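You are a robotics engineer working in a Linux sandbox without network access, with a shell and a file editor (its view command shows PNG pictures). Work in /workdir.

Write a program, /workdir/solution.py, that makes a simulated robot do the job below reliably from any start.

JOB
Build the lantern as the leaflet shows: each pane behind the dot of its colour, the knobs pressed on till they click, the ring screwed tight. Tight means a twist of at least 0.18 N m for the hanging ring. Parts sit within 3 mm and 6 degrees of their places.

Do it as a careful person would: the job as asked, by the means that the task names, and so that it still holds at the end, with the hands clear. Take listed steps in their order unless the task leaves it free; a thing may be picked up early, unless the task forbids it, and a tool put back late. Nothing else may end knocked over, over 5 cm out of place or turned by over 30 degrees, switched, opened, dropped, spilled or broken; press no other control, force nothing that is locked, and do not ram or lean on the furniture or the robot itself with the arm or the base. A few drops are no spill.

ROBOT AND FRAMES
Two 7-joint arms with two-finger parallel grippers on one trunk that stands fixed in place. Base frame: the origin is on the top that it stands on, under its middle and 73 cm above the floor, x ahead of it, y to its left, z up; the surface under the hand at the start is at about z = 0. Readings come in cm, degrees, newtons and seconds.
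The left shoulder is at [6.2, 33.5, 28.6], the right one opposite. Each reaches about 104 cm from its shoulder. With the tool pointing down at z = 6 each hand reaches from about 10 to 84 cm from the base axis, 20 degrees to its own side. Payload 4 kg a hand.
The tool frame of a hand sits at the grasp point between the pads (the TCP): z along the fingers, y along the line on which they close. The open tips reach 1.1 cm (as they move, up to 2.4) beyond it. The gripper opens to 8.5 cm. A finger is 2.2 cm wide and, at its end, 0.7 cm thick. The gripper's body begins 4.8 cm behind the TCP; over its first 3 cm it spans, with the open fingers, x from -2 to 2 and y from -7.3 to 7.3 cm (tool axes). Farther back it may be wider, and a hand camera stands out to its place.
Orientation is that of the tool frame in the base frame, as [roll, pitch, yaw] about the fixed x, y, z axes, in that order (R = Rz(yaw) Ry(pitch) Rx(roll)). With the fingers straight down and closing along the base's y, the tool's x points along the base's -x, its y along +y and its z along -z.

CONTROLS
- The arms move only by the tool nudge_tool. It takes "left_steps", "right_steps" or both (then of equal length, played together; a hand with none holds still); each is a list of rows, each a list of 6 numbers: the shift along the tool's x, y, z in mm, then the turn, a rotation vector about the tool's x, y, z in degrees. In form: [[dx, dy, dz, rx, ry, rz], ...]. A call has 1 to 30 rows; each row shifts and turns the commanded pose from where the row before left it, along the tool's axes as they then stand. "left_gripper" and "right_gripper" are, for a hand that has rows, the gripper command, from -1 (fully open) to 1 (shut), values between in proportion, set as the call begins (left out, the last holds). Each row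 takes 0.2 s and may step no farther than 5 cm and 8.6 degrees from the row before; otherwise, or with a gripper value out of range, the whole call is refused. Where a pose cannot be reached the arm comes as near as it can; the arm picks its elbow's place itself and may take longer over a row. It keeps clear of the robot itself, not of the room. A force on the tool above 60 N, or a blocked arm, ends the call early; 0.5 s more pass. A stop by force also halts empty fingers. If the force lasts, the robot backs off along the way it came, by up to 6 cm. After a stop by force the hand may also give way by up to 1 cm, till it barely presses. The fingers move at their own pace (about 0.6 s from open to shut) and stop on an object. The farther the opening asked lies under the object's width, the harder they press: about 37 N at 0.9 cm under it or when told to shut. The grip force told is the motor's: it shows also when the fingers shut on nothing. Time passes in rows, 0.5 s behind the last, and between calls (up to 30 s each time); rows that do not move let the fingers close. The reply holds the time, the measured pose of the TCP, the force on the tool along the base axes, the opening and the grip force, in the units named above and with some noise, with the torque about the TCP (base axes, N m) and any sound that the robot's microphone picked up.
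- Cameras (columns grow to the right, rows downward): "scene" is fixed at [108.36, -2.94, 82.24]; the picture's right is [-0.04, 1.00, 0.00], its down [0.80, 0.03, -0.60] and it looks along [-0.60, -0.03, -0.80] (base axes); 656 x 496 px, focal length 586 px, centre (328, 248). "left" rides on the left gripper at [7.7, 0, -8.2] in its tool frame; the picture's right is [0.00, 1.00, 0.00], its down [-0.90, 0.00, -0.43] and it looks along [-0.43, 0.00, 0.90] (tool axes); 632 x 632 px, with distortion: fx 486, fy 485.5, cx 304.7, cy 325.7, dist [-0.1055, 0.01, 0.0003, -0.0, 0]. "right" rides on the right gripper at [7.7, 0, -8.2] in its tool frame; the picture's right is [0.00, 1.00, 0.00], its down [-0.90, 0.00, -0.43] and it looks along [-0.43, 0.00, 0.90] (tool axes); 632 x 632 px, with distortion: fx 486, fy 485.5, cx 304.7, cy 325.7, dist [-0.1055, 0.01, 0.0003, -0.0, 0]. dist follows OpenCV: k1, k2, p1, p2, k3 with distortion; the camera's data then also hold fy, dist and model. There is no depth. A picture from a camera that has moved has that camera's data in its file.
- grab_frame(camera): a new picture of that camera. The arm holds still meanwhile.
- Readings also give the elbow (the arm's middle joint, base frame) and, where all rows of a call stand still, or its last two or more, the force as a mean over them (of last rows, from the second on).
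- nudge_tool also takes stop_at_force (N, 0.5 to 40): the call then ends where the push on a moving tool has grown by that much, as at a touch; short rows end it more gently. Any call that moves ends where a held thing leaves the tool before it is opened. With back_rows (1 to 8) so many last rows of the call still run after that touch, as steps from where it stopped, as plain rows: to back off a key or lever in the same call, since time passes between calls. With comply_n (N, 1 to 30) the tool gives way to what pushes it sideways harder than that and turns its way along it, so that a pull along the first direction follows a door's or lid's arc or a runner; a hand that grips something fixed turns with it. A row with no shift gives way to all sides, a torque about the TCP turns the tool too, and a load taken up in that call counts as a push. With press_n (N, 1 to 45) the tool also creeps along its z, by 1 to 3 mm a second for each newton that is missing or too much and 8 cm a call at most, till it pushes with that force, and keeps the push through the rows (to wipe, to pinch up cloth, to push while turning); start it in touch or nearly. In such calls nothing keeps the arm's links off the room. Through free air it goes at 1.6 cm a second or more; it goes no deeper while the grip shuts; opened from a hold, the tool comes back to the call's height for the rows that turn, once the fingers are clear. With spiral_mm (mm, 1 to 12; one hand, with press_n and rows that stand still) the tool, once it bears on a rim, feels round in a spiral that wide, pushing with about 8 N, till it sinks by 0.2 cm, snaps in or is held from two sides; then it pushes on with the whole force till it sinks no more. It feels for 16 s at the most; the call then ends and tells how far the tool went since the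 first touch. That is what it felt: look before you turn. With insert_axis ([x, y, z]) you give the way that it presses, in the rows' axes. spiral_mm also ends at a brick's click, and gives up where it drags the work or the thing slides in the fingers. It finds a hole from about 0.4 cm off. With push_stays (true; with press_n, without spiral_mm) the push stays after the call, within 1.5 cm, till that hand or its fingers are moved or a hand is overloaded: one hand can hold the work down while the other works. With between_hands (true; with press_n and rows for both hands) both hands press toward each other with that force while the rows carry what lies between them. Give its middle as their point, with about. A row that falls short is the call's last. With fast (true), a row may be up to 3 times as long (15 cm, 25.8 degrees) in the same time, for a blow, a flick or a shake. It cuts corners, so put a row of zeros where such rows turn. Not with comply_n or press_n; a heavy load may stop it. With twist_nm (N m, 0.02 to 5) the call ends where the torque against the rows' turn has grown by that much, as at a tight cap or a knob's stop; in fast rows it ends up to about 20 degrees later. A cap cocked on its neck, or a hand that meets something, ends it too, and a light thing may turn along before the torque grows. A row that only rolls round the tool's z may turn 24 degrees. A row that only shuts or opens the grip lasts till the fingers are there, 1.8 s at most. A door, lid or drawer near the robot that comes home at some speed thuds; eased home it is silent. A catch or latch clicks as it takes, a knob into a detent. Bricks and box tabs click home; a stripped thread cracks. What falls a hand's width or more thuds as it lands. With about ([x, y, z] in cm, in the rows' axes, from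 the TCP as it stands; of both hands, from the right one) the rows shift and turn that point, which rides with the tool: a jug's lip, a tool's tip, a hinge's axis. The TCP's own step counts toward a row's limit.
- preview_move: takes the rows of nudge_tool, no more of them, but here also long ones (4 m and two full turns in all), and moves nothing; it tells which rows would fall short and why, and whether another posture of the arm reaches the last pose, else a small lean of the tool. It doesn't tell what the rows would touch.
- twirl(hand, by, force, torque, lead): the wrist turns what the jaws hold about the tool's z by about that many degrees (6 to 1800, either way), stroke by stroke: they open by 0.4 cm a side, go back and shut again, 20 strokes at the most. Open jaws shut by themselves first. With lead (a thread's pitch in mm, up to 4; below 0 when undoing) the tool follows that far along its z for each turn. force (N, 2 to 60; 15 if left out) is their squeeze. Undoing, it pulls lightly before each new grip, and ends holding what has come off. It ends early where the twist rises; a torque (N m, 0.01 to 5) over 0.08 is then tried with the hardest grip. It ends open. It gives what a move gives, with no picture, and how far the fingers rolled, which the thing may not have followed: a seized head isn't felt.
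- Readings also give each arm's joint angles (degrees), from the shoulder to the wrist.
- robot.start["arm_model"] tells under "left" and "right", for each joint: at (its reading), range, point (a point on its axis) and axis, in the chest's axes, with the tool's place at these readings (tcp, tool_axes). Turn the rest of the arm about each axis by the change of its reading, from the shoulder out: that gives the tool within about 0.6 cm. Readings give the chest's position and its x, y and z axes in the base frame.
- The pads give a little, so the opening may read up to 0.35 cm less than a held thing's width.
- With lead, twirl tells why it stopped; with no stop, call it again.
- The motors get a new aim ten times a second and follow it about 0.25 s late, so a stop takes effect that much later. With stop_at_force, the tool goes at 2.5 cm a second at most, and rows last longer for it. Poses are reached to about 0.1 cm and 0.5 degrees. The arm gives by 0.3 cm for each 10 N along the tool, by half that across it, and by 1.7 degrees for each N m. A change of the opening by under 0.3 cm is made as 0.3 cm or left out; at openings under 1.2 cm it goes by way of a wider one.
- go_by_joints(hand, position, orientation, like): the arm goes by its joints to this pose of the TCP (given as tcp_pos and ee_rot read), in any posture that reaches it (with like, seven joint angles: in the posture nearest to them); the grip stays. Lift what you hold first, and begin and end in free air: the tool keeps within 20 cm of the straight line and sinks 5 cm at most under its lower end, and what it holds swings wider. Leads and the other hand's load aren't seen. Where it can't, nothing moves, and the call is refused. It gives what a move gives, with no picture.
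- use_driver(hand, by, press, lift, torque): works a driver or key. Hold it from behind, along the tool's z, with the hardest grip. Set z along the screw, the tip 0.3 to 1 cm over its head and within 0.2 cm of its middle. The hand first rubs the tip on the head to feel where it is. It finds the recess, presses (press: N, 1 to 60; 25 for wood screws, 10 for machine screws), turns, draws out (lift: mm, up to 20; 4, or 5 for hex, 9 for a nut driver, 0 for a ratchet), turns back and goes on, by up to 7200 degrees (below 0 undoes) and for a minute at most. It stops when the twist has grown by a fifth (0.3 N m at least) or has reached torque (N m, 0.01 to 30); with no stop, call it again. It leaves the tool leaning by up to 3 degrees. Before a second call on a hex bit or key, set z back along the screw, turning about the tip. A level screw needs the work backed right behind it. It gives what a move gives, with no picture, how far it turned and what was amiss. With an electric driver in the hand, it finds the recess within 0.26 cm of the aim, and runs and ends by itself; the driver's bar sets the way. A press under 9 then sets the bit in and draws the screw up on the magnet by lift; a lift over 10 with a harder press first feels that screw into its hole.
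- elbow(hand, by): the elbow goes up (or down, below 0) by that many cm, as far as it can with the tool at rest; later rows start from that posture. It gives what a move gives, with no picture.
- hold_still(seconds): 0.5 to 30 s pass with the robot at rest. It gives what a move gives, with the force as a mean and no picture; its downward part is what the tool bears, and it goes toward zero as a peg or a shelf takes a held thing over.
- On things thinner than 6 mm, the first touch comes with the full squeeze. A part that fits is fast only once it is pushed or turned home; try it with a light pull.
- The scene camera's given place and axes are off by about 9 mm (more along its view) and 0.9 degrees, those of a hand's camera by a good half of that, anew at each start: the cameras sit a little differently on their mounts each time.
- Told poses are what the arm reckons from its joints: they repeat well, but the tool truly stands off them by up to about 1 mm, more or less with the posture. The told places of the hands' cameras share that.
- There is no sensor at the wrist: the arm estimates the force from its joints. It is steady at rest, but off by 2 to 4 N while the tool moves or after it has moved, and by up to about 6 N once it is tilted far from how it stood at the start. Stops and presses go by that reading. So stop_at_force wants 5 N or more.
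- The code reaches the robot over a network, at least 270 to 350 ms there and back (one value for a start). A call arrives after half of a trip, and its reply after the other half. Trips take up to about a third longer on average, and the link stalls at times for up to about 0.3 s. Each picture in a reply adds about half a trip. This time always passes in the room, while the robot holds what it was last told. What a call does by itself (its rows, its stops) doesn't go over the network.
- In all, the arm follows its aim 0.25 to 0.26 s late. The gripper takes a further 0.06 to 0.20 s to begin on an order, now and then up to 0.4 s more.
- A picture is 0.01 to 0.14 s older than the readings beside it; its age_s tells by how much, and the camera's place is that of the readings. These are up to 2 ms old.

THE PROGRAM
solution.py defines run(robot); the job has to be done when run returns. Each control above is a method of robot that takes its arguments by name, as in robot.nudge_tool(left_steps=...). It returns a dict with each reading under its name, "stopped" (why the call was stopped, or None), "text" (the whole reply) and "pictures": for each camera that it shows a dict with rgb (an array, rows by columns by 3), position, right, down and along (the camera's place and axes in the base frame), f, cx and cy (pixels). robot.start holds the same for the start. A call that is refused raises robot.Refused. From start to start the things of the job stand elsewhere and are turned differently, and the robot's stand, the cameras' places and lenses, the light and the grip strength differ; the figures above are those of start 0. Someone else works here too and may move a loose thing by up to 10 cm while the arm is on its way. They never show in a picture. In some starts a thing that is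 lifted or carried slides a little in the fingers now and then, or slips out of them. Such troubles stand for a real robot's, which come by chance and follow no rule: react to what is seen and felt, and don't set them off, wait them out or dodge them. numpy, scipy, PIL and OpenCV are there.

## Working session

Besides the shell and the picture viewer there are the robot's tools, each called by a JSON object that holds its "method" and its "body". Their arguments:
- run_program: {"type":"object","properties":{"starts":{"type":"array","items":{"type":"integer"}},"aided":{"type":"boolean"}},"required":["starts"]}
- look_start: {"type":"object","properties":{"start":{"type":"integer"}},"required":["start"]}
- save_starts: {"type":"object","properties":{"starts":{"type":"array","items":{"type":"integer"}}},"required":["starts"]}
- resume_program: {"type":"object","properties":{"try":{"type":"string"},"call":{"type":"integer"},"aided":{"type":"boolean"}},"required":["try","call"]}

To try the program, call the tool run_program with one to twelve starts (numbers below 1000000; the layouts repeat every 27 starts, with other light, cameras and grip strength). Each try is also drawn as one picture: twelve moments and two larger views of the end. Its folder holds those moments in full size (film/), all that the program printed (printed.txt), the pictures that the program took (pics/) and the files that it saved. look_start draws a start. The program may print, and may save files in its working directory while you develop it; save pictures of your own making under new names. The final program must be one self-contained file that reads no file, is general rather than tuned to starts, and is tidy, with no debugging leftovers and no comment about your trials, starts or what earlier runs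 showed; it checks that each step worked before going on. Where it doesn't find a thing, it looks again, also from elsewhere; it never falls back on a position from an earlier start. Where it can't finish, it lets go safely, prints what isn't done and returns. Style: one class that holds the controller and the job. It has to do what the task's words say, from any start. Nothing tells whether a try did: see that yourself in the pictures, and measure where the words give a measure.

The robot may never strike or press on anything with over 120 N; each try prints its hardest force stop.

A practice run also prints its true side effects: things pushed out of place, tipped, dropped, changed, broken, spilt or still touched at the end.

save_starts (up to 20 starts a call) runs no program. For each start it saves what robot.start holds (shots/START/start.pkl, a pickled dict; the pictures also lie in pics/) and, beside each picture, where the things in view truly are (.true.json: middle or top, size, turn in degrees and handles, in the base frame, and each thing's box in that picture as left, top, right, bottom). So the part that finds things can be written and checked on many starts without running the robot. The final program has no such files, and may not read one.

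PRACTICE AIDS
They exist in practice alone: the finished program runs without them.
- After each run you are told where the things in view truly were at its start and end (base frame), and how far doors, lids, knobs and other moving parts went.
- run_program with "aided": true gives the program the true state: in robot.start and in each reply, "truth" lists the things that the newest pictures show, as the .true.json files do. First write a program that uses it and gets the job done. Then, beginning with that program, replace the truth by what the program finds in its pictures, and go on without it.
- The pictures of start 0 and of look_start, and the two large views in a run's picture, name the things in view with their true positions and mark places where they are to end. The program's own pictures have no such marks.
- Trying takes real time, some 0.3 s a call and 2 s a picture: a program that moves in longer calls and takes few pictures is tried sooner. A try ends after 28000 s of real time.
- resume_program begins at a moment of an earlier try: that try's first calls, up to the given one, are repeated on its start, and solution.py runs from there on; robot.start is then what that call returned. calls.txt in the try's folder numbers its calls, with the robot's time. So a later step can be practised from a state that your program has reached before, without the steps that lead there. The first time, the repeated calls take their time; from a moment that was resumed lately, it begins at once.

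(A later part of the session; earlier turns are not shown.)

{"method": "run_program", "body": {"starts": [50024,50025,50026,50027,50028,50029,50030,50031,50032,50033,50034,50035]}}

```text
start 50024: the program ran to its end; ended at 1758 s after 665 calls; force stops 0; side effects: none; picture: runs/037_start50024/film.png
truly, at the start (base frame, cm): lantern frame middle [46.4, 1.6, 7.6], turned -139.0 degrees; lantern candlestick middle [34.2, 14.6, 4.6], turned 135.0 degrees; drip pan middle [38.2, 22.1, 1.4], turned -40.0 degrees; lantern candle middle [29.6, 10.0, 3.3], turned 135.0 degrees; red lantern pane middle [65.1, -18.8, 6.8], turned 133.0 degrees; yellow lantern pane middle [65.7, -27.9, 6.8], turned 133.0 degrees; green lantern pane middle [67.2, -12.6, 6.8], turned 133.0 degrees; blue lantern pane middle [71.9, -26.0, 6.8], turned 133.0 degrees; red lantern pane middle [56.6, -26.8, 6.8], turned 133.0 degrees; yellow lantern pane middle [74.1, -19.9, 6.8], turned 133.0 degrees; green lantern pane middle [58.8, -20.6, 6.8], turned 133.0 degrees; blue lantern pane middle [63.5, -34.0, 6.8], turned 133.0 degrees; lantern roof middle [20.2, 17.5, 5.0], turned 122.0 degrees; lantern crown middle [32.4, 30.0, 1.7], turned -59.0 degrees; smoke hood middle [24.3, 38.6, 1.2], turned -139.0 degrees; acorn knob middle [69.8, -6.7, 1.9], turned 133.0 degrees
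truly, at the end (base frame, cm): lantern frame middle [45.8, 1.8, 7.6], turned -140.0 degrees; yellow lantern pane middle [47.7, -4.1, 7.8], turned 18.0 degrees; blue lantern pane middle [51.8, 3.6, 7.8], turned 108.0 degrees; green lantern pane middle [51.3, -1.0, 7.8], turned -117.0 degrees; lantern roof middle [45.8, 1.8, 18.1], turned -51.0 degrees; lantern crown middle [45.9, 1.8, 18.8], turned 24.0 degrees; smoke hood middle [45.9, 1.7, 20.8], turned -90.0 degrees; acorn knob middle [46.5, 9.9, 15.3], turned -12.0 degrees; acorn knob middle [45.1, -6.3, 15.3], turned -100.0 degrees; acorn knob middle [53.9, 1.1, 15.3], turned -143.0 degrees; acorn knob middle [37.7, 2.5, 15.3], turned 174.0 degrees; hanging ring middle [45.8, 1.8, 23.6], turned -96.0 degrees; lantern leaflet middle [26.7, -24.3, 13.3], turned 138.0 degrees
roof: something is in the way: stopped in row 3 (left hand): the held thing left the tool; the commanded pose is now the measured one
All parts are fitted.

start 50025: the program ran to its end; ended at 1812 s after 693 calls; force stops 0; side effects: none; picture: runs/037_start50025/film.png
truly, at the start (base frame, cm): lantern frame middle [43.8, -3.2, 7.6], turned -54.0 degrees; lantern candlestick middle [34.5, 14.1, 4.6], turned -104.0 degrees; drip pan middle [41.6, 18.9, 1.4], turned 120.0 degrees; lantern candle middle [27.3, 9.0, 3.3], turned -157.0 degrees; red lantern pane middle [65.3, -17.6, 6.8], turned 138.0 degrees; yellow lantern pane middle [66.5, -26.6, 6.8], turned 138.0 degrees; green lantern pane middle [66.9, -11.3, 6.8], turned 138.0 degrees; blue lantern pane middle [72.7, -24.4, 6.8], turned 138.0 degrees; red lantern pane middle [57.4, -26.2, 6.8], turned 138.0 degrees; yellow lantern pane middle [74.3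, -18.1, 6.8], turned 138.0 degrees; green lantern pane middle [59.1, -19.9, 6.8], turned 138.0 degrees; blue lantern pane middle [64.9, -32.9, 6.8], turned 138.0 degrees; lantern roof middle [18.4, 20.7, 5.0], turned 88.0 degrees; lantern crown middle [35.4, 25.1, 1.7], turned 130.0 degrees; smoke hood middle [26.4, 36.1, 1.2], turned -35.0 degrees; acorn knob middle [69.1, -5.2, 1.9], turned 138.0 degrees
truly, at the end (base frame, cm): lantern frame middle [43.9, -3.3, 7.6], turned -54.0 degrees; red lantern pane middle [49.2, -6.5, 7.8], turned 59.0 degrees; green lantern pane middle [47.0, 2.1, 7.8], turned -31.0 degrees; blue lantern pane middle [45.4, -9.3, 7.8], turned -166.0 degrees; yellow lantern pane middle [49.9, -1.7, 7.8], turned -76.0 degrees; green lantern pane middle [40.6, -8.5, 7.8], turned 149.0 degrees; lantern roof middle [43.9, -3.3, 18.1], turned 36.0 degrees; lantern crown middle [43.9, -3.3, 18.8], turned -4.0 degrees; smoke hood middle [43.9, -3.2, 20.8], turned 123.0 degrees; acorn knob middle [45.1, 4.8, 15.3], turned -162.0 degrees; acorn knob middle [35.9, -2.0, 15.3], turned 150.0 degrees; acorn knob middle [42.7, -11.3, 15.3], turned 175.0 degrees; acorn knob middle [51.9, -4.5, 15.3], turned -91.0 degrees; hanging ring middle [43.9, -3.3, 23.6], turned -101.0 degrees
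knob: it is out of reach
All parts are fitted.

start 50026: the program ran to its end; ended at 1898 s after 719 calls; force stops 0; side effects: none; picture: runs/037_start50026/film.png
truly, at the start (base frame, cm): lantern frame middle [48.1, -5.6, 7.6], turned 34.0 degrees; lantern candlestick middle [37.5, 13.9, 4.6], turned -92.0 degrees; drip pan middle [42.5, 21.3, 1.4], turned 129.0 degrees; lantern candle middle [31.1, 9.6, 3.3], turned 135.0 degrees; red lantern pane middle [65.2, -19.0, 6.8], turned 135.0 degrees; yellow lantern pane middle [66.0, -28.0, 6.8], turned 135.0 degrees; green lantern pane middle [67.2, -12.7, 6.8], turned 135.0 degrees; blue lantern pane middle [72.3, -26.0, 6.8], turned 135.0 degrees; red lantern pane middle [57.0, -27.2, 6.8], turned 135.0 degrees; yellow lantern pane middle [74.2, -19.8, 6.8], turned 135.0 degrees; green lantern pane middle [59.0, -20.9, 6.8], turned 135.0 degrees; blue lantern pane middle [64.1, -34.2, 6.8], turned 135.0 degrees; lantern roof middle [15.3, 18.0, 5.0], turned 8.0 degrees; lantern crown middle [23.0, 39.8, 0.9], turned -131.0 degrees; smoke hood middle [32.3, 22.6, 1.4], turned -42.0 degrees; acorn knob middle [69.7, -6.7, 1.9], turned 135.0 degrees
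truly, at the end (base frame, cm): lantern frame middle [48.1, -5.6, 7.6], turned 34.0 degrees; red lantern pane middle [51.6, -0.4, 7.8], turned 146.0 degrees; green lantern pane middle [53.3, -9.0, 7.8], turned -124.0 degrees; blue lantern pane middle [54.2, -4.4, 7.8], turned 101.0 degrees; yellow lantern pane middle [49.3, -11.7, 7.8], turned -169.0 degrees; lantern roof middle [48.1, -5.6, 18.1], turned -57.0 degrees; lantern crown middle [48.2, -5.6, 18.8], turned 68.0 degrees; smoke hood middle [48.2, -5.6, 20.8], turned -136.0 degrees; acorn knob middle [49.7, 2.3, 15.3], turned -18.0 degrees; acorn knob middle [40.2, -4.0, 15.3], turned 172.0 degrees; acorn knob middle [56.1, -7.2, 15.3], turned -160.0 degrees; acorn knob middle [46.5, -13.6, 15.3], turned -172.0 degrees; hanging ring middle [48.1, -5.6, 23.6], turned -102.0 degrees
green pane: something is in the way: stopped in row 3 (right hand): the held thing left the tool; the commanded pose is now the measured one
green pane: something is in the way: stopped in row 4 (right hand): the held thing left the tool; the commanded pose is now the measured one
yellow pane: something is in the way: stopped in row 3 (right hand): the held thing left the tool; the commanded pose is now the measured one
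yellow pane: it is out of reach
smoke hood: something is in the way: stopped in row 3 (left hand): the held thing left the tool; the commanded pose is now the measured one
All parts are fitted.

start 50027: the program ran to its end; ended at 1669 s after 638 calls; force stops 0; side effects: none; picture: runs/037_start50027/film.png
truly, at the start (base frame, cm): lantern frame middle [49.9, -11.4, 7.6], turned -67.0 degrees; lantern candlestick middle [49.5, 11.2, 4.6], turned 90.0 degrees; drip pan middle [57.5, 13.1, 1.4], turned -108.0 degrees; lantern candle middle [44.9, 14.4, 3.3], turned 38.0 degrees; red lantern pane middle [47.7, -34.5, 6.8], turned 90.0 degrees; yellow lantern pane middle [41.9, -41.5, 6.8], turned 90.0 degrees; green lantern pane middle [53.5, -31.5, 6.8], turned 90.0 degrees; blue lantern pane middle [47.7, -44.5, 6.8], turned 90.0 degrees; red lantern pane middle [36.1, -34.5, 6.8], turned 90.0 degrees; yellow lantern pane middle [53.5, -41.5, 6.8], turned 90.0 degrees; green lantern pane middle [41.9, -31.5, 6.8], turned 90.0 degrees; blue lantern pane middle [36.1, -44.5, 6.8], turned 90.0 degrees; lantern roof middle [43.6, 34.7, 5.0], turned 62.0 degrees; lantern crown middle [57.8, 20.5, 1.7], turned 90.0 degrees; smoke hood middle [62.5, 29.5, 1.3], turned 51.0 degrees; acorn knob middle [59.5, -29.0, 1.9], turned 90.0 degrees
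truly, at the end (base frame, cm): lantern frame middle [49.9, -11.5, 7.6], turned -68.0 degrees; red lantern pane middle [54.3, -16.0, 7.8], turned -135.0 degrees; blue lantern pane middle [49.9, -17.7, 7.8], turned -180.0 degrees; yellow lantern pane middle [56.2, -11.6, 7.8], turned -90.0 degrees; lantern roof middle [49.9, -11.5, 18.1], turned -159.0 degrees; lantern crown middle [50.0, -11.5, 18.8], turned -144.0 degrees; smoke hood middle [50.0, -11.5, 20.8], turned 138.0 degrees; acorn knob middle [57.4, -14.6, 15.3], turned -9.0 degrees; acorn knob middle [46.8, -19.0, 15.3], turned 104.0 degrees; acorn knob middle [53.1, -4.0, 15.3], turned -97.0 degrees; acorn knob middle [42.5, -8.4, 15.3], turned 23.0 degrees; hanging ring middle [49.9, -11.5, 23.6], turned 52.0 degrees; orange t-shirt middle [17.4, -55.8, 3.7], its own corners (two of the hem, then the upper outer ends) [[24.1, -55.6, 0.8], [18.5, -56.0, 0.8], [14.1, -46.3, 0.7], [22.8, -63.5, 0.7]], the middle of its top edge [7.0, -54.7, 0.8], 21% lying open; small wash basket middle [17.0, -54.8, 3.3], turned 90.0 degrees
All parts are fitted.

start 50028: the program ran to its end; ended at 2326 s after 844 calls; force stops 0; side effects: none; picture: runs/037_start50028/film.png
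truly, at the start (base frame, cm): lantern frame middle [48.0, -1.6, 7.6], turned 19.0 degrees; lantern candlestick middle [37.1, 14.4, 4.6], turned -78.0 degrees; drip pan middle [40.9, 22.3, 1.4], turned 62.0 degrees; lantern candle middle [29.6, 10.0, 3.3], turned 135.0 degrees; red lantern pane middle [65.3, -18.4, 6.8], turned 135.0 degrees; yellow lantern pane middle [66.1, -27.5, 6.8], turned 135.0 degrees; green lantern pane middle [67.3, -12.2, 6.8], turned 135.0 degrees; blue lantern pane middle [72.3, -25.5, 6.8], turned 135.0 degrees; red lantern pane middle [57.1, -26.6, 6.8], turned 135.0 degrees; yellow lantern pane middle [74.3, -19.3, 6.8], turned 135.0 degrees; green lantern pane middle [59.1, -20.4, 6.8], turned 135.0 degrees; blue lantern pane middle [64.1, -33.7, 6.8], turned 135.0 degrees; lantern roof middle [14.0, 14.6, 5.0], turned -132.0 degrees; lantern crown middle [23.8, 40.0, 0.9], turned -22.0 degrees; smoke hood middle [30.4, 23.3, 1.4], turned -121.0 degrees; acorn knob middle [67.4, -6.5, 1.5], turned -84.0 degrees
truly, at the end (base frame, cm): lantern frame middle [48.0, -1.6, 7.6], turned 19.0 degrees; red lantern pane middle [52.6, 2.5, 7.8], turned -48.0 degrees; yellow lantern pane middle [48.4, 4.5, 7.8], turned -3.0 degrees; green lantern pane middle [52.1, -6.2, 7.8], turned -138.0 degrees; blue lantern pane middle [54.2, -1.9, 7.8], turned 87.0 degrees; yellow lantern pane middle [47.6, -7.8, 7.8], turned 176.0 degrees; lantern roof middle [48.0, -1.6, 18.1], turned 18.0 degrees; lantern crown middle [48.1, -1.6, 18.8], turned 72.0 degrees; smoke hood middle [48.1, -1.6, 20.8], turned -21.0 degrees; acorn knob middle [51.6, 5.7, 15.3], turned -134.0 degrees; acorn knob middle [44.5, -8.9, 15.3], turned -106.0 degrees; acorn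 knob middle [55.3, -5.1, 15.3], turned -112.0 degrees; hanging ring middle [48.0, -1.6, 23.6], turned 155.0 degrees
red pane: something is in the way: stopped in row 3 (right hand): the held thing left the tool; the commanded pose is now the measured one
knob: it is out of reach
knob: it is not where it was seen before
All parts are fitted.

start 50029: the program ran to its end; ended at 1721 s after 668 calls; force stops 0; side effects: none; picture: runs/037_start50029/film.png
truly, at the start (base frame, cm): lantern frame middle [44.8, -8.4, 7.6], turned 85.0 degrees; lantern candlestick middle [44.6, 16.6, 4.6], turned -99.0 degrees; drip pan middle [57.8, 11.8, 1.4], turned 90.0 degrees; lantern candle middle [51.2, 13.4, 3.3], turned -177.0 degrees; red lantern pane middle [47.6, -34.5, 6.8], turned 91.0 degrees; yellow lantern pane middle [42.0, -41.6, 6.8], turned 91.0 degrees; green lantern pane middle [53.3, -31.4, 6.8], turned 91.0 degrees; blue lantern pane middle [47.8, -44.5, 6.8], turned 91.0 degrees; red lantern pane middle [36.0, -34.8, 6.8], turned 91.0 degrees; yellow lantern pane middle [53.6, -41.4, 6.8], turned 91.0 degrees; green lantern pane middle [41.7, -31.6, 6.8], turned 91.0 degrees; blue lantern pane middle [36.2, -44.8, 6.8], turned 91.0 degrees; lantern roof middle [40.3, 32.0, 5.0], turned -160.0 degrees; lantern crown middle [61.0, 22.6, 1.7], turned -57.0 degrees; smoke hood middle [56.7, 34.9, 1.2], turned 77.0 degrees; acorn knob middle [59.3, -28.7, 1.9], turned 91.0 degrees
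truly, at the end (base frame, cm): lantern frame middle [44.9, -8.4, 7.6], turned 85.0 degrees; yellow lantern pane middle [50.4, -11.1, 7.8], turned -117.0 degrees; green lantern pane middle [50.8, -6.4, 7.8], turned -72.0 degrees; blue lantern pane middle [47.6, -2.8, 7.8], turned -27.0 degrees; red lantern pane middle [46.8, -14.2, 7.8], turned -162.0 degrees; green lantern pane middle [39.0, -10.2, 7.8], turned 108.0 degrees; blue lantern pane middle [42.1, -13.9, 7.8], turned -27.0 degrees; lantern roof middle [44.9, -8.4, 18.1], turned -5.0 degrees; lantern crown middle [44.9, -8.3, 18.8], turned 132.0 degrees; smoke hood middle [44.9, -8.4, 20.8], turned 86.0 degrees; acorn knob middle [50.1, -14.5, 15.3], turned 155.0 degrees; acorn knob middle [51.0, -3.1, 15.3], turned -156.0 degrees; acorn knob middle [38.7, -13.6, 15.3], turned -100.0 degrees; hanging ring middle [44.9, -8.4, 23.6], turned 149.0 degrees; orange t-shirt middle [17.4, -55.8, 3.7], its own corners (two of the hem, then the upper outer ends) [[24.1, -55.6, 0.8], [18.5, -56.0, 0.8], [14.1, -46.3, 0.7], [22.9, -63.5, 0.7]], the middle of its top edge [7.1, -54.7, 0.8], 21% lying open; small wash basket middle [17.0, -54.8, 3.3], turned 90.0 degrees
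All parts are fitted.

start 50030: the program ran to its end; ended at 1975 s after 702 calls; force stops 0; side effects: none; picture: runs/037_start50030/film.png
truly, at the start (base frame, cm): lantern frame middle [46.5, -2.0, 7.6], turned 19.0 degrees; lantern candlestick middle [40.9, 8.9, 2.5], turned 35.0 degrees; drip pan middle [41.2, 20.7, 1.4], turned -113.0 degrees; lantern candle middle [29.6, 14.1, 3.3], turned -166.0 degrees; red lantern pane middle [65.2, -19.0, 6.8], turned 135.0 degrees; yellow lantern pane middle [66.0, -28.0, 6.8], turned 135.0 degrees; green lantern pane middle [67.2, -12.7, 6.8], turned 135.0 degrees; blue lantern pane middle [72.3, -26.0, 6.8], turned 135.0 degrees; red lantern pane middle [57.0, -27.2, 6.8], turned 135.0 degrees; yellow lantern pane middle [74.2, -19.8, 6.8], turned 135.0 degrees; green lantern pane middle [59.0, -20.9, 6.8], turned 135.0 degrees; blue lantern pane middle [64.1, -34.2, 6.8], turned 135.0 degrees; lantern roof middle [14.4, 16.8, 5.0], turned -155.0 degrees; lantern crown middle [37.2, 27.3, 1.7], turned 133.0 degrees; smoke hood middle [21.9, 32.0, 1.4], turned -64.0 degrees; acorn knob middle [69.6, -6.7, 1.9], turned 135.0 degrees
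truly, at the end (base frame, cm): lantern frame middle [46.5, -2.0, 7.6], turned 19.0 degrees; red lantern pane middle [41.8, -6.1, 7.8], turned 131.0 degrees; blue lantern pane middle [40.3, -1.5, 7.8], turned 86.0 degrees; red lantern pane middle [51.2, 2.0, 7.8], turned -50.0 degrees; green lantern pane middle [50.6, -6.7, 7.8], turned -139.0 degrees; blue lantern pane middle [52.7, -2.4, 7.8], turned -94.0 degrees; lantern roof middle [46.5, -2.0, 18.1], turned 109.0 degrees; lantern crown middle [37.2, 27.3, 1.7], turned 133.0 degrees; smoke hood middle [21.9, 32.0, 1.4], turned -64.0 degrees; acorn knob middle [39.3, 1.6, 15.3], turned 128.0 degrees; acorn knob middle [42.9, -9.3, 15.3], turned -116.0 degrees; acorn knob middle [53.8, -5.6, 15.3], turned -157.0 degrees; acorn knob middle [47.6, -43.3, 0.7], turned 81.0 degrees; hanging ring middle [25.3, 5.8, 3.0], turned 135.0 degrees
candlestick: it is out of reach
knob: the fingers missed it
knob: it is not where it was seen before
knob: it can neither be grasped nor pushed
knob: it can neither be grasped nor pushed
knob: it can neither be grasped nor pushed
knob: it can neither be grasped nor pushed
knob: it can neither be grasped nor pushed
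knob: it can neither be grasped nor pushed
knob: it can neither be grasped nor pushed
knob: it can neither be grasped nor pushed
knob: it can neither be grasped nor pushed
knob: it can neither be grasped nor pushed
Not fitted: knob, crown, smoke hood, ring.

start 50031: the program ran to its end; ended at 1949 s after 731 calls; force stops 0; side effects: none; picture: runs/037_start50031/film.png
truly, at the start (base frame, cm): lantern frame middle [43.0, -3.7, 7.6], turned -46.0 degrees; lantern candlestick middle [37.4, 12.7, 4.6], turned -47.0 degrees; drip pan middle [40.7, 22.2, 1.4], turned 143.0 degrees; lantern candle middle [25.4, 18.0, 3.3], turned 104.0 degrees; red lantern pane middle [65.2, -19.0, 6.8], turned 135.0 degrees; yellow lantern pane middle [66.0, -28.0, 6.8], turned 135.0 degrees; green lantern pane middle [67.2, -12.7, 6.8], turned 135.0 degrees; blue lantern pane middle [72.3, -26.0, 6.8], turned 135.0 degrees; red lantern pane middle [57.0, -27.2, 6.8], turned 135.0 degrees; yellow lantern pane middle [74.2, -19.8, 6.8], turned 135.0 degrees; green lantern pane middle [59.0, -20.9, 6.8], turned 135.0 degrees; blue lantern pane middle [64.1, -34.2, 6.8], turned 135.0 degrees; lantern roof middle [14.6, 12.1, 5.0], turned 45.0 degrees; lantern crown middle [31.5, 25.5, 1.7], turned -137.0 degrees; smoke hood middle [24.5, 31.1, 1.4], turned -92.0 degrees; acorn knob middle [69.6, -6.7, 1.9], turned 135.0 degrees
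truly, at the end (base frame, cm): lantern frame middle [43.1, -3.7, 7.6], turned -46.0 degrees; red lantern pane middle [37.5, -1.2, 7.8], turned -113.0 degrees; yellow lantern pane middle [37.4, -6.0, 7.8], turned 112.0 degrees; green lantern pane middle [40.7, -9.4, 7.8], turned 156.0 degrees; red lantern pane middle [48.8, -6.1, 7.8], turned -113.0 degrees; yellow lantern pane middle [48.9, -1.4, 7.8], turned -68.0 degrees; blue lantern pane middle [45.4, -9.4, 7.8], turned -158.0 degrees; lantern roof middle [43.1, -3.7, 18.1], turned -137.0 degrees; lantern crown middle [43.2, -3.7, 18.8], turned 97.0 degrees; smoke hood middle [43.2, -3.7, 20.8], turned 109.0 degrees; acorn knob middle [42.9, -11.8, 15.3], turned 37.0 degrees; acorn knob middle [35.0, -3.6, 15.3], turned -180.0 degrees; acorn knob middle [43.2, 4.4, 15.3], turned 21.0 degrees; acorn knob middle [51.2, -3.8, 15.3], turned 99.0 degrees; hanging ring middle [43.1, -3.7, 23.6], turned 152.0 degrees; lantern leaflet middle [25.6, -25.1, 13.3], turned 129.0 degrees
knob: the fingers missed it
knob: it is not where it was seen before
knob: it is out of reach
All parts are fitted.

start 50032: the program ran to its end; ended at 1943 s after 738 calls; force stops 0; side effects: none; picture: runs/037_start50032/film.png
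truly, at the start (base frame, cm): lantern frame middle [48.4, 0.8, 7.6], turned -178.0 degrees; lantern candlestick middle [32.5, 12.0, 4.6], turned -89.0 degrees; drip pan middle [39.6, 20.9, 1.4], turned 135.0 degrees; lantern candle middle [28.8, 15.5, 3.3], turned -133.0 degrees; red lantern pane middle [64.3, -18.2, 6.8], turned 139.0 degrees; yellow lantern pane middle [65.8, -27.1, 6.8], turned 139.0 degrees; green lantern pane middle [65.8, -11.8, 6.8], turned 139.0 degrees; blue lantern pane middle [71.9, -24.7, 6.8], turned 139.0 degrees; red lantern pane middle [56.7, -27.0, 6.8], turned 139.0 degrees; yellow lantern pane middle [73.4, -18.4, 6.8], turned 139.0 degrees; green lantern pane middle [58.2, -20.6, 6.8], turned 139.0 degrees; blue lantern pane middle [64.3, -33.5, 6.8], turned 139.0 degrees; lantern roof middle [15.3, 19.8, 5.0], turned 69.0 degrees; lantern crown middle [18.3, 38.5, 0.9], turned 92.0 degrees; smoke hood middle [32.6, 32.3, 1.4], turned 30.0 degrees; acorn knob middle [67.8, -5.6, 1.9], turned 139.0 degrees
truly, at the end (base frame, cm): lantern frame middle [48.5, 0.8, 7.6], turned -178.0 degrees; red lantern pane middle [54.1, 3.4, 7.8], turned 115.0 degrees; green lantern pane middle [51.1, -4.8, 7.8], turned -155.0 degrees; blue lantern pane middle [54.3, -1.3, 7.8], turned -110.0 degrees; lantern roof middle [48.5, 0.8, 18.1], turned 1.0 degrees; lantern crown middle [48.5, 0.8, 18.8], turned -116.0 degrees; smoke hood middle [48.5, 0.9, 20.8], turned -75.0 degrees; acorn knob middle [43.0, -5.1, 15.3], turned -105.0 degrees; acorn knob middle [54.4, -4.7, 15.3], turned 81.0 degrees; acorn knob middle [42.5, 6.3, 15.3], turned 113.0 degrees; acorn knob middle [54.0, 6.7, 15.3], turned 53.0 degrees; hanging ring middle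 [48.5, 0.8, 23.6], turned -109.0 degrees
candlestick: it is not where it was seen before
knob: it is out of reach
All parts are fitted.

start 50033: the program ran to its end; ended at 1793 s after 669 calls; force stops 0; side effects: none; picture: runs/037_start50033/film.png
truly, at the start (base frame, cm): lantern frame middle [47.8, -9.9, 7.6], turned -135.0 degrees; lantern candlestick middle [33.0, 2.6, 1.9], turned 4.0 degrees; drip pan middle [57.8, 11.8, 1.4], turned 90.0 degrees; lantern candle middle [44.8, 13.8, 3.3], turned 163.0 degrees; red lantern pane middle [47.7, -34.5, 6.8], turned 90.0 degrees; yellow lantern pane middle [41.9, -41.5, 6.8], turned 90.0 degrees; green lantern pane middle [53.5, -31.5, 6.8], turned 90.0 degrees; blue lantern pane middle [47.7, -44.5, 6.8], turned 90.0 degrees; red lantern pane middle [36.1, -34.5, 6.8], turned 90.0 degrees; yellow lantern pane middle [53.5, -41.5, 6.8], turned 90.0 degrees; green lantern pane middle [41.9, -31.5, 6.8], turned 90.0 degrees; blue lantern pane middle [36.1, -44.5, 6.8], turned 90.0 degrees; lantern roof middle [38.8, 33.7, 4.9], turned -52.0 degrees; lantern crown middle [37.6, 17.3, 1.7], turned 123.0 degrees; smoke hood middle [55.6, 31.7, 1.4], turned 174.0 degrees; acorn knob middle [61.3, -29.9, 1.5], turned -144.0 degrees
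truly, at the end (base frame, cm): lantern frame middle [47.8, -9.9, 7.6], turned -134.0 degrees; red lantern pane middle [45.5, -15.6, 7.8], turned 158.0 degrees; yellow lantern pane middle [50.3, -15.6, 7.8], turned 23.0 degrees; blue lantern pane middle [42.2, -12.3, 7.8], turned -67.0 degrees; green lantern pane middle [53.6, -12.2, 7.8], turned -112.0 degrees; lantern roof middle [47.8, -9.9, 18.1], turned -45.0 degrees; lantern crown middle [47.9, -10.0, 18.8], turned 86.0 degrees; smoke hood middle [47.9, -9.9, 20.8], turned -163.0 degrees; acorn knob middle [47.8, -1.8, 15.3], turned 179.0 degrees; acorn knob middle [47.9, -18.0, 15.3], turned 106.0 degrees; acorn knob middle [39.7, -10.0, 15.3], turned 158.0 degrees; acorn knob middle [55.9, -9.8, 15.3], turned -140.0 degrees; hanging ring middle [47.8, -9.9, 23.6], turned -108.0 degrees; orange t-shirt middle [17.4, -55.8, 3.7], its own corners (two of the hem, then the upper outer ends) [[24.1, -55.6, 0.8], [18.5, -56.0, 0.8], [14.1, -46.3, 0.7], [22.9, -63.5, 0.7]], the middle of its top edge [7.1, -54.7, 0.8], 21% lying open; small wash basket middle [17.0, -54.8, 3.3], turned 90.0 degrees
All parts are fitted.

start 50034: the program ran to its end; ended at 1726 s after 664 calls; force stops 0; side effects: none; picture: runs/037_start50034/film.png
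truly, at the start (base frame, cm): lantern frame middle [45.1, -10.4, 7.6], turned -14.0 degrees; lantern candlestick middle [48.7, 7.4, 4.6], turned 76.0 degrees; drip pan middle [57.9, 13.2, 1.4], turned -104.0 degrees; lantern candle middle [43.1, 9.8, 3.3], turned 95.0 degrees; red lantern pane middle [47.6, -34.4, 6.8], turned 88.0 degrees; yellow lantern pane middle [41.6, -41.1, 6.8], turned 88.0 degrees; green lantern pane middle [53.5, -31.6, 6.8], turned 88.0 degrees; blue lantern pane middle [47.3, -44.3, 6.8], turned 88.0 degrees; red lantern pane middle [36.0, -33.9, 6.8], turned 88.0 degrees; yellow lantern pane middle [53.2, -41.6, 6.8], turned 88.0 degrees; green lantern pane middle [41.9, -31.1, 6.8], turned 88.0 degrees; blue lantern pane middle [35.7, -43.9, 6.8], turned 88.0 degrees; lantern roof middle [40.8, 31.3, 5.0], turned 35.0 degrees; lantern crown middle [61.4, 21.4, 1.6], turned -10.0 degrees; smoke hood middle [60.5, 32.6, 1.3], turned -148.0 degrees; acorn knob middle [58.7, -28.4, 1.5], turned -115.0 degrees
truly, at the end (base frame, cm): lantern frame middle [45.1, -10.4, 7.6], turned -14.0 degrees; red lantern pane middle [39.0, -11.4, 7.8], turned -82.0 degrees; yellow lantern pane middle [41.5, -15.4, 7.8], turned -37.0 degrees; green lantern pane middle [46.1, -16.6, 7.8], turned -172.0 degrees; red lantern pane middle [51.2, -9.5, 7.8], turned 98.0 degrees; blue lantern pane middle [50.1, -14.1, 7.8], turned 53.0 degrees; lantern roof middle [45.1, -10.4, 18.1], turned 165.0 degrees; lantern crown middle [45.1, -10.5, 18.8], turned -26.0 degrees; smoke hood middle [45.1, -10.5, 20.8], turned 37.0 degrees; acorn knob middle [52.1, -6.3, 15.3], turned 55.0 degrees; acorn knob middle [49.3, -17.4, 15.3], turned 150.0 degrees; acorn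 knob middle [40.9, -3.5, 15.3], turned 163.0 degrees; acorn knob middle [38.2, -14.6, 15.3], turned -111.0 degrees; hanging ring middle [45.1, -10.4, 23.6], turned 71.0 degrees; orange t-shirt middle [17.4, -55.8, 3.7], its own corners (two of the hem, then the upper outer ends) [[24.1, -55.6, 0.8], [18.5, -56.0, 0.8], [14.1, -46.3, 0.7], [22.9, -63.5, 0.7]], the middle of its top edge [7.1, -54.7, 0.8], 21% lying open; small wash basket middle [17.0, -54.8, 3.3], turned 90.0 degrees
All parts are fitted.

start 50035: the program ran to its end; ended at 1631 s after 646 calls; force stops 0; side effects: none; picture: runs/037_start50035/film.png
truly, at the start (base frame, cm): lantern frame middle [52.4, -10.0, 7.6], turned 28.0 degrees; lantern candlestick middle [50.5, 9.4, 4.6], turned 153.0 degrees; drip pan middle [60.1, 9.7, 1.4], turned 93.0 degrees; lantern candle middle [45.4, 8.2, 3.3], turned 93.0 degrees; red lantern pane middle [47.7, -34.5, 6.8], turned 90.0 degrees; yellow lantern pane middle [41.9, -41.5, 6.8], turned 90.0 degrees; green lantern pane middle [53.5, -31.5, 6.8], turned 90.0 degrees; blue lantern pane middle [47.7, -44.5, 6.8], turned 90.0 degrees; red lantern pane middle [36.1, -34.5, 6.8], turned 90.0 degrees; yellow lantern pane middle [53.5, -41.5, 6.8], turned 90.0 degrees; green lantern pane middle [41.9, -31.5, 6.8], turned 90.0 degrees; blue lantern pane middle [36.1, -44.5, 6.8], turned 90.0 degrees; lantern roof middle [42.7, 31.7, 4.9], turned -81.0 degrees; lantern crown middle [57.7, 39.3, 0.9], turned -15.0 degrees; smoke hood middle [60.8, 19.7, 1.4], turned 68.0 degrees; acorn knob middle [59.5, -29.0, 1.9], turned 90.0 degrees
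truly, at the end (base frame, cm): lantern frame middle [52.4, -10.0, 7.6], turned 29.0 degrees; yellow lantern pane middle [53.1, -16.1, 7.8], turned 6.0 degrees; green lantern pane middle [57.3, -13.9, 7.8], turned -129.0 degrees; blue lantern pane middle [58.6, -9.2, 7.8], turned 96.0 degrees; lantern roof middle [52.4, -10.0, 18.1], turned -152.0 degrees; lantern crown middle [52.4, -9.9, 18.8], turned -70.0 degrees; smoke hood middle [52.4, -9.9, 20.8], turned 42.0 degrees; acorn knob middle [44.7, -7.7, 15.3], turned -174.0 degrees; acorn knob middle [50.1, -17.7, 15.3], turned -115.0 degrees; acorn knob middle [60.2, -12.3, 15.3], turned -39.0 degrees; acorn knob middle [54.7, -2.2, 15.3], turned -45.0 degrees; hanging ring middle [52.4, -10.0, 23.6], turned 69.0 degrees; orange t-shirt middle [17.4, -55.8, 3.7], its own corners (two of the hem, then the upper outer ends) [[24.1, -55.6, 0.8], [18.5, -56.0, 0.8], [14.1, -46.3, 0.7], [22.9, -63.5, 0.7]], the middle of its top edge [7.1, -54.7, 0.8], 21% lying open; small wash basket middle [17.0, -54.8, 3.3], turned 90.0 degrees
All parts are fitted.
```

View /workdir/runs/037_start50030/film.png

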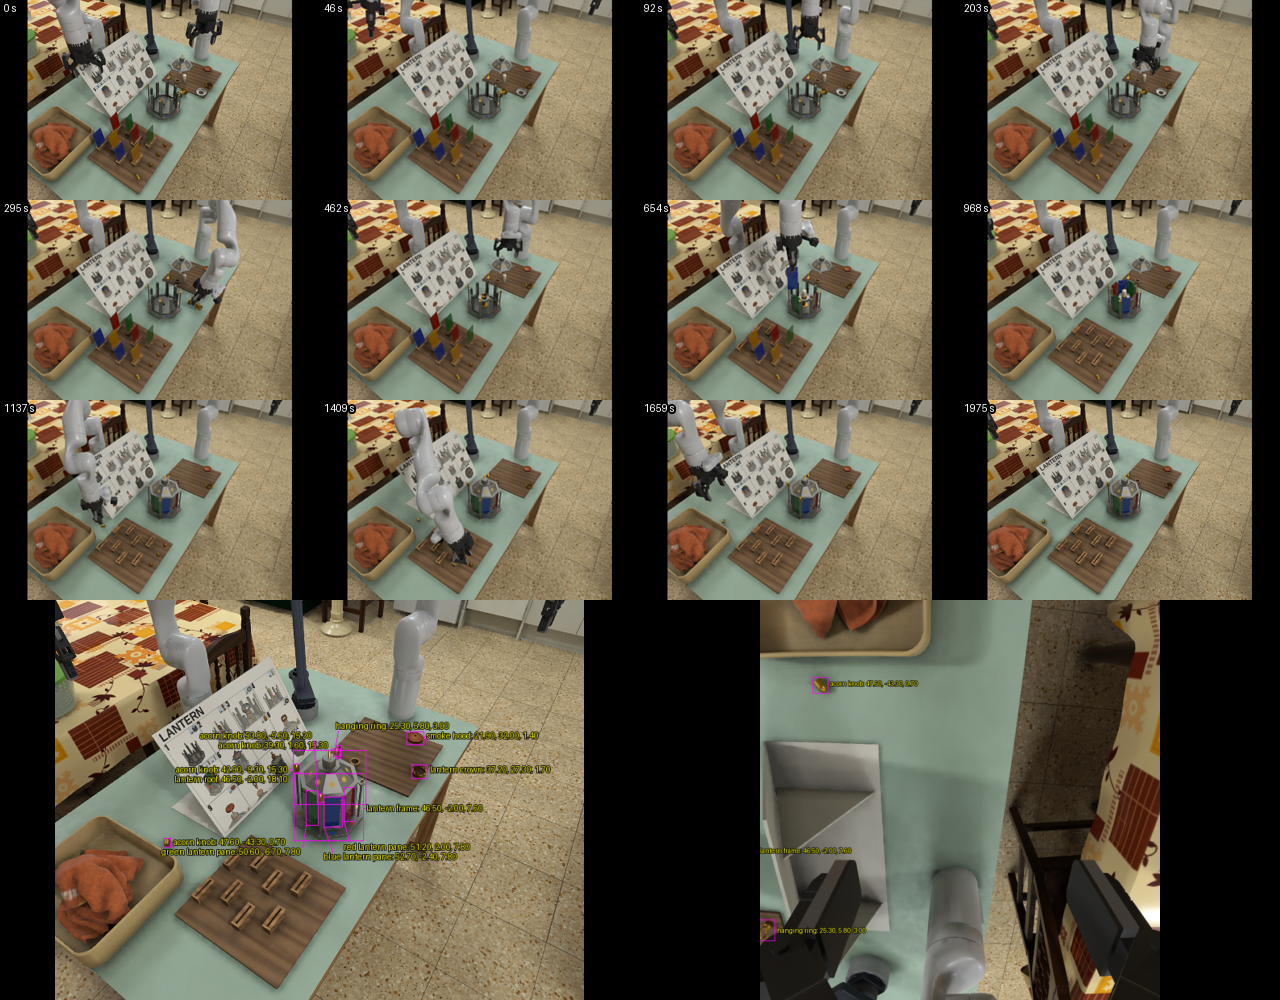

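```bash
cd /workdir; ls runs/037_start50030; ls runs/037_start50030/pics/*.png | tail -50 | xargs -n1 basename | tr '\n' ' '; echo; tail -130 runs/037_start50030/calls.txt | cut -c1-150 | head -60
```

```text
calls.txt
film
film.png
pics
printed.txt
solution.py
478_right.png 488_right.png 493_right.png 500_right.png 508_right.png 511_right.png 516_right.png 534_right.png 540_right.png 551_right.png 554_right.png 559_right.png 572_right.png 580_right.png 588_right.png 591_right.png 596_right.png 610_right.png 614_right.png 619_right.png 631_right.png 635_right.png 639_right.png 645_right.png 649_right.png 653_right.png 658_right.png 662_right.png 666_right.png 672_right.png 676_right.png 680_right.png 685_right.png 689_right.png 693_right.png 699_right.png 703_right.png 707_right.png 712_right.png 716_right.png 720_right.png 726_right.png 730_right.png 734_right.png 739_right.png 743_right.png 747_right.png 752_right.png 757_right.png 761_right.png 
571 1539.8 s go_by_joints
572 1541.8 s nudge_tool
573 1542.1 s grab_frame
574 1543.9 s nudge_tool
575 1547.9 s go_by_joints
576 1549.9 s nudge_tool
577 1550.2 s grab_frame
578 1552.0 s nudge_tool
579 1561.1 s go_by_joints
580 1563.1 s nudge_tool
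581 1563.5 s grab_frame
582 1570.2 s nudge_tool
583 1571.7 s nudge_tool
584 1575.9 s go_by_joints
585 1577.9 s nudge_tool
586 1578.2 s grab_frame
587 1580.0 s nudge_tool
588 1592.0 s go_by_joints
589 1594.1 s nudge_tool
590 1594.4 s grab_frame
591 1596.2 s nudge_tool
592 1605.3 s go_by_joints
593 1607.3 s nudge_tool
594 1607.6 s grab_frame
595 1614.4 s nudge_tool
596 1616.0 s nudge_tool
597 1620.0 s go_by_joints
598 1622.0 s nudge_tool
599 1622.4 s grab_frame
600 1624.2 s nudge_tool
601 1636.2 s go_by_joints
602 1638.2 s nudge_tool
603 1638.6 s grab_frame
604 1640.3 s nudge_tool
605 1649.4 s go_by_joints
606 1651.4 s nudge_tool
607 1651.8 s grab_frame
608 1658.7 s nudge_tool
609 1660.2 s nudge_tool
610 1664.3 s go_by_joints
611 1666.2 s nudge_tool
612 1666.6 s grab_frame
613 1668.4 s nudge_tool
614 1680.4 s go_by_joints
615 1682.4 s nudge_tool
616 1682.8 s grab_frame
617 1684.5 s nudge_tool
618 1693.7 s go_by_joints
619 1695.6 s nudge_tool
620 1696.0 s grab_frame
621 1702.5 s nudge_tool
622 1704.0 s nudge_tool
623 1708.1 s go_by_joints
624 1710.0 s nudge_tool
625 1710.4 s grab_frame
626 1712.2 s nudge_tool
627 1724.3 s go_by_joints
628 1726.3 s nudge_tool
629 1726.6 s grab_frame
630 1728.4 s nudge_tool
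```

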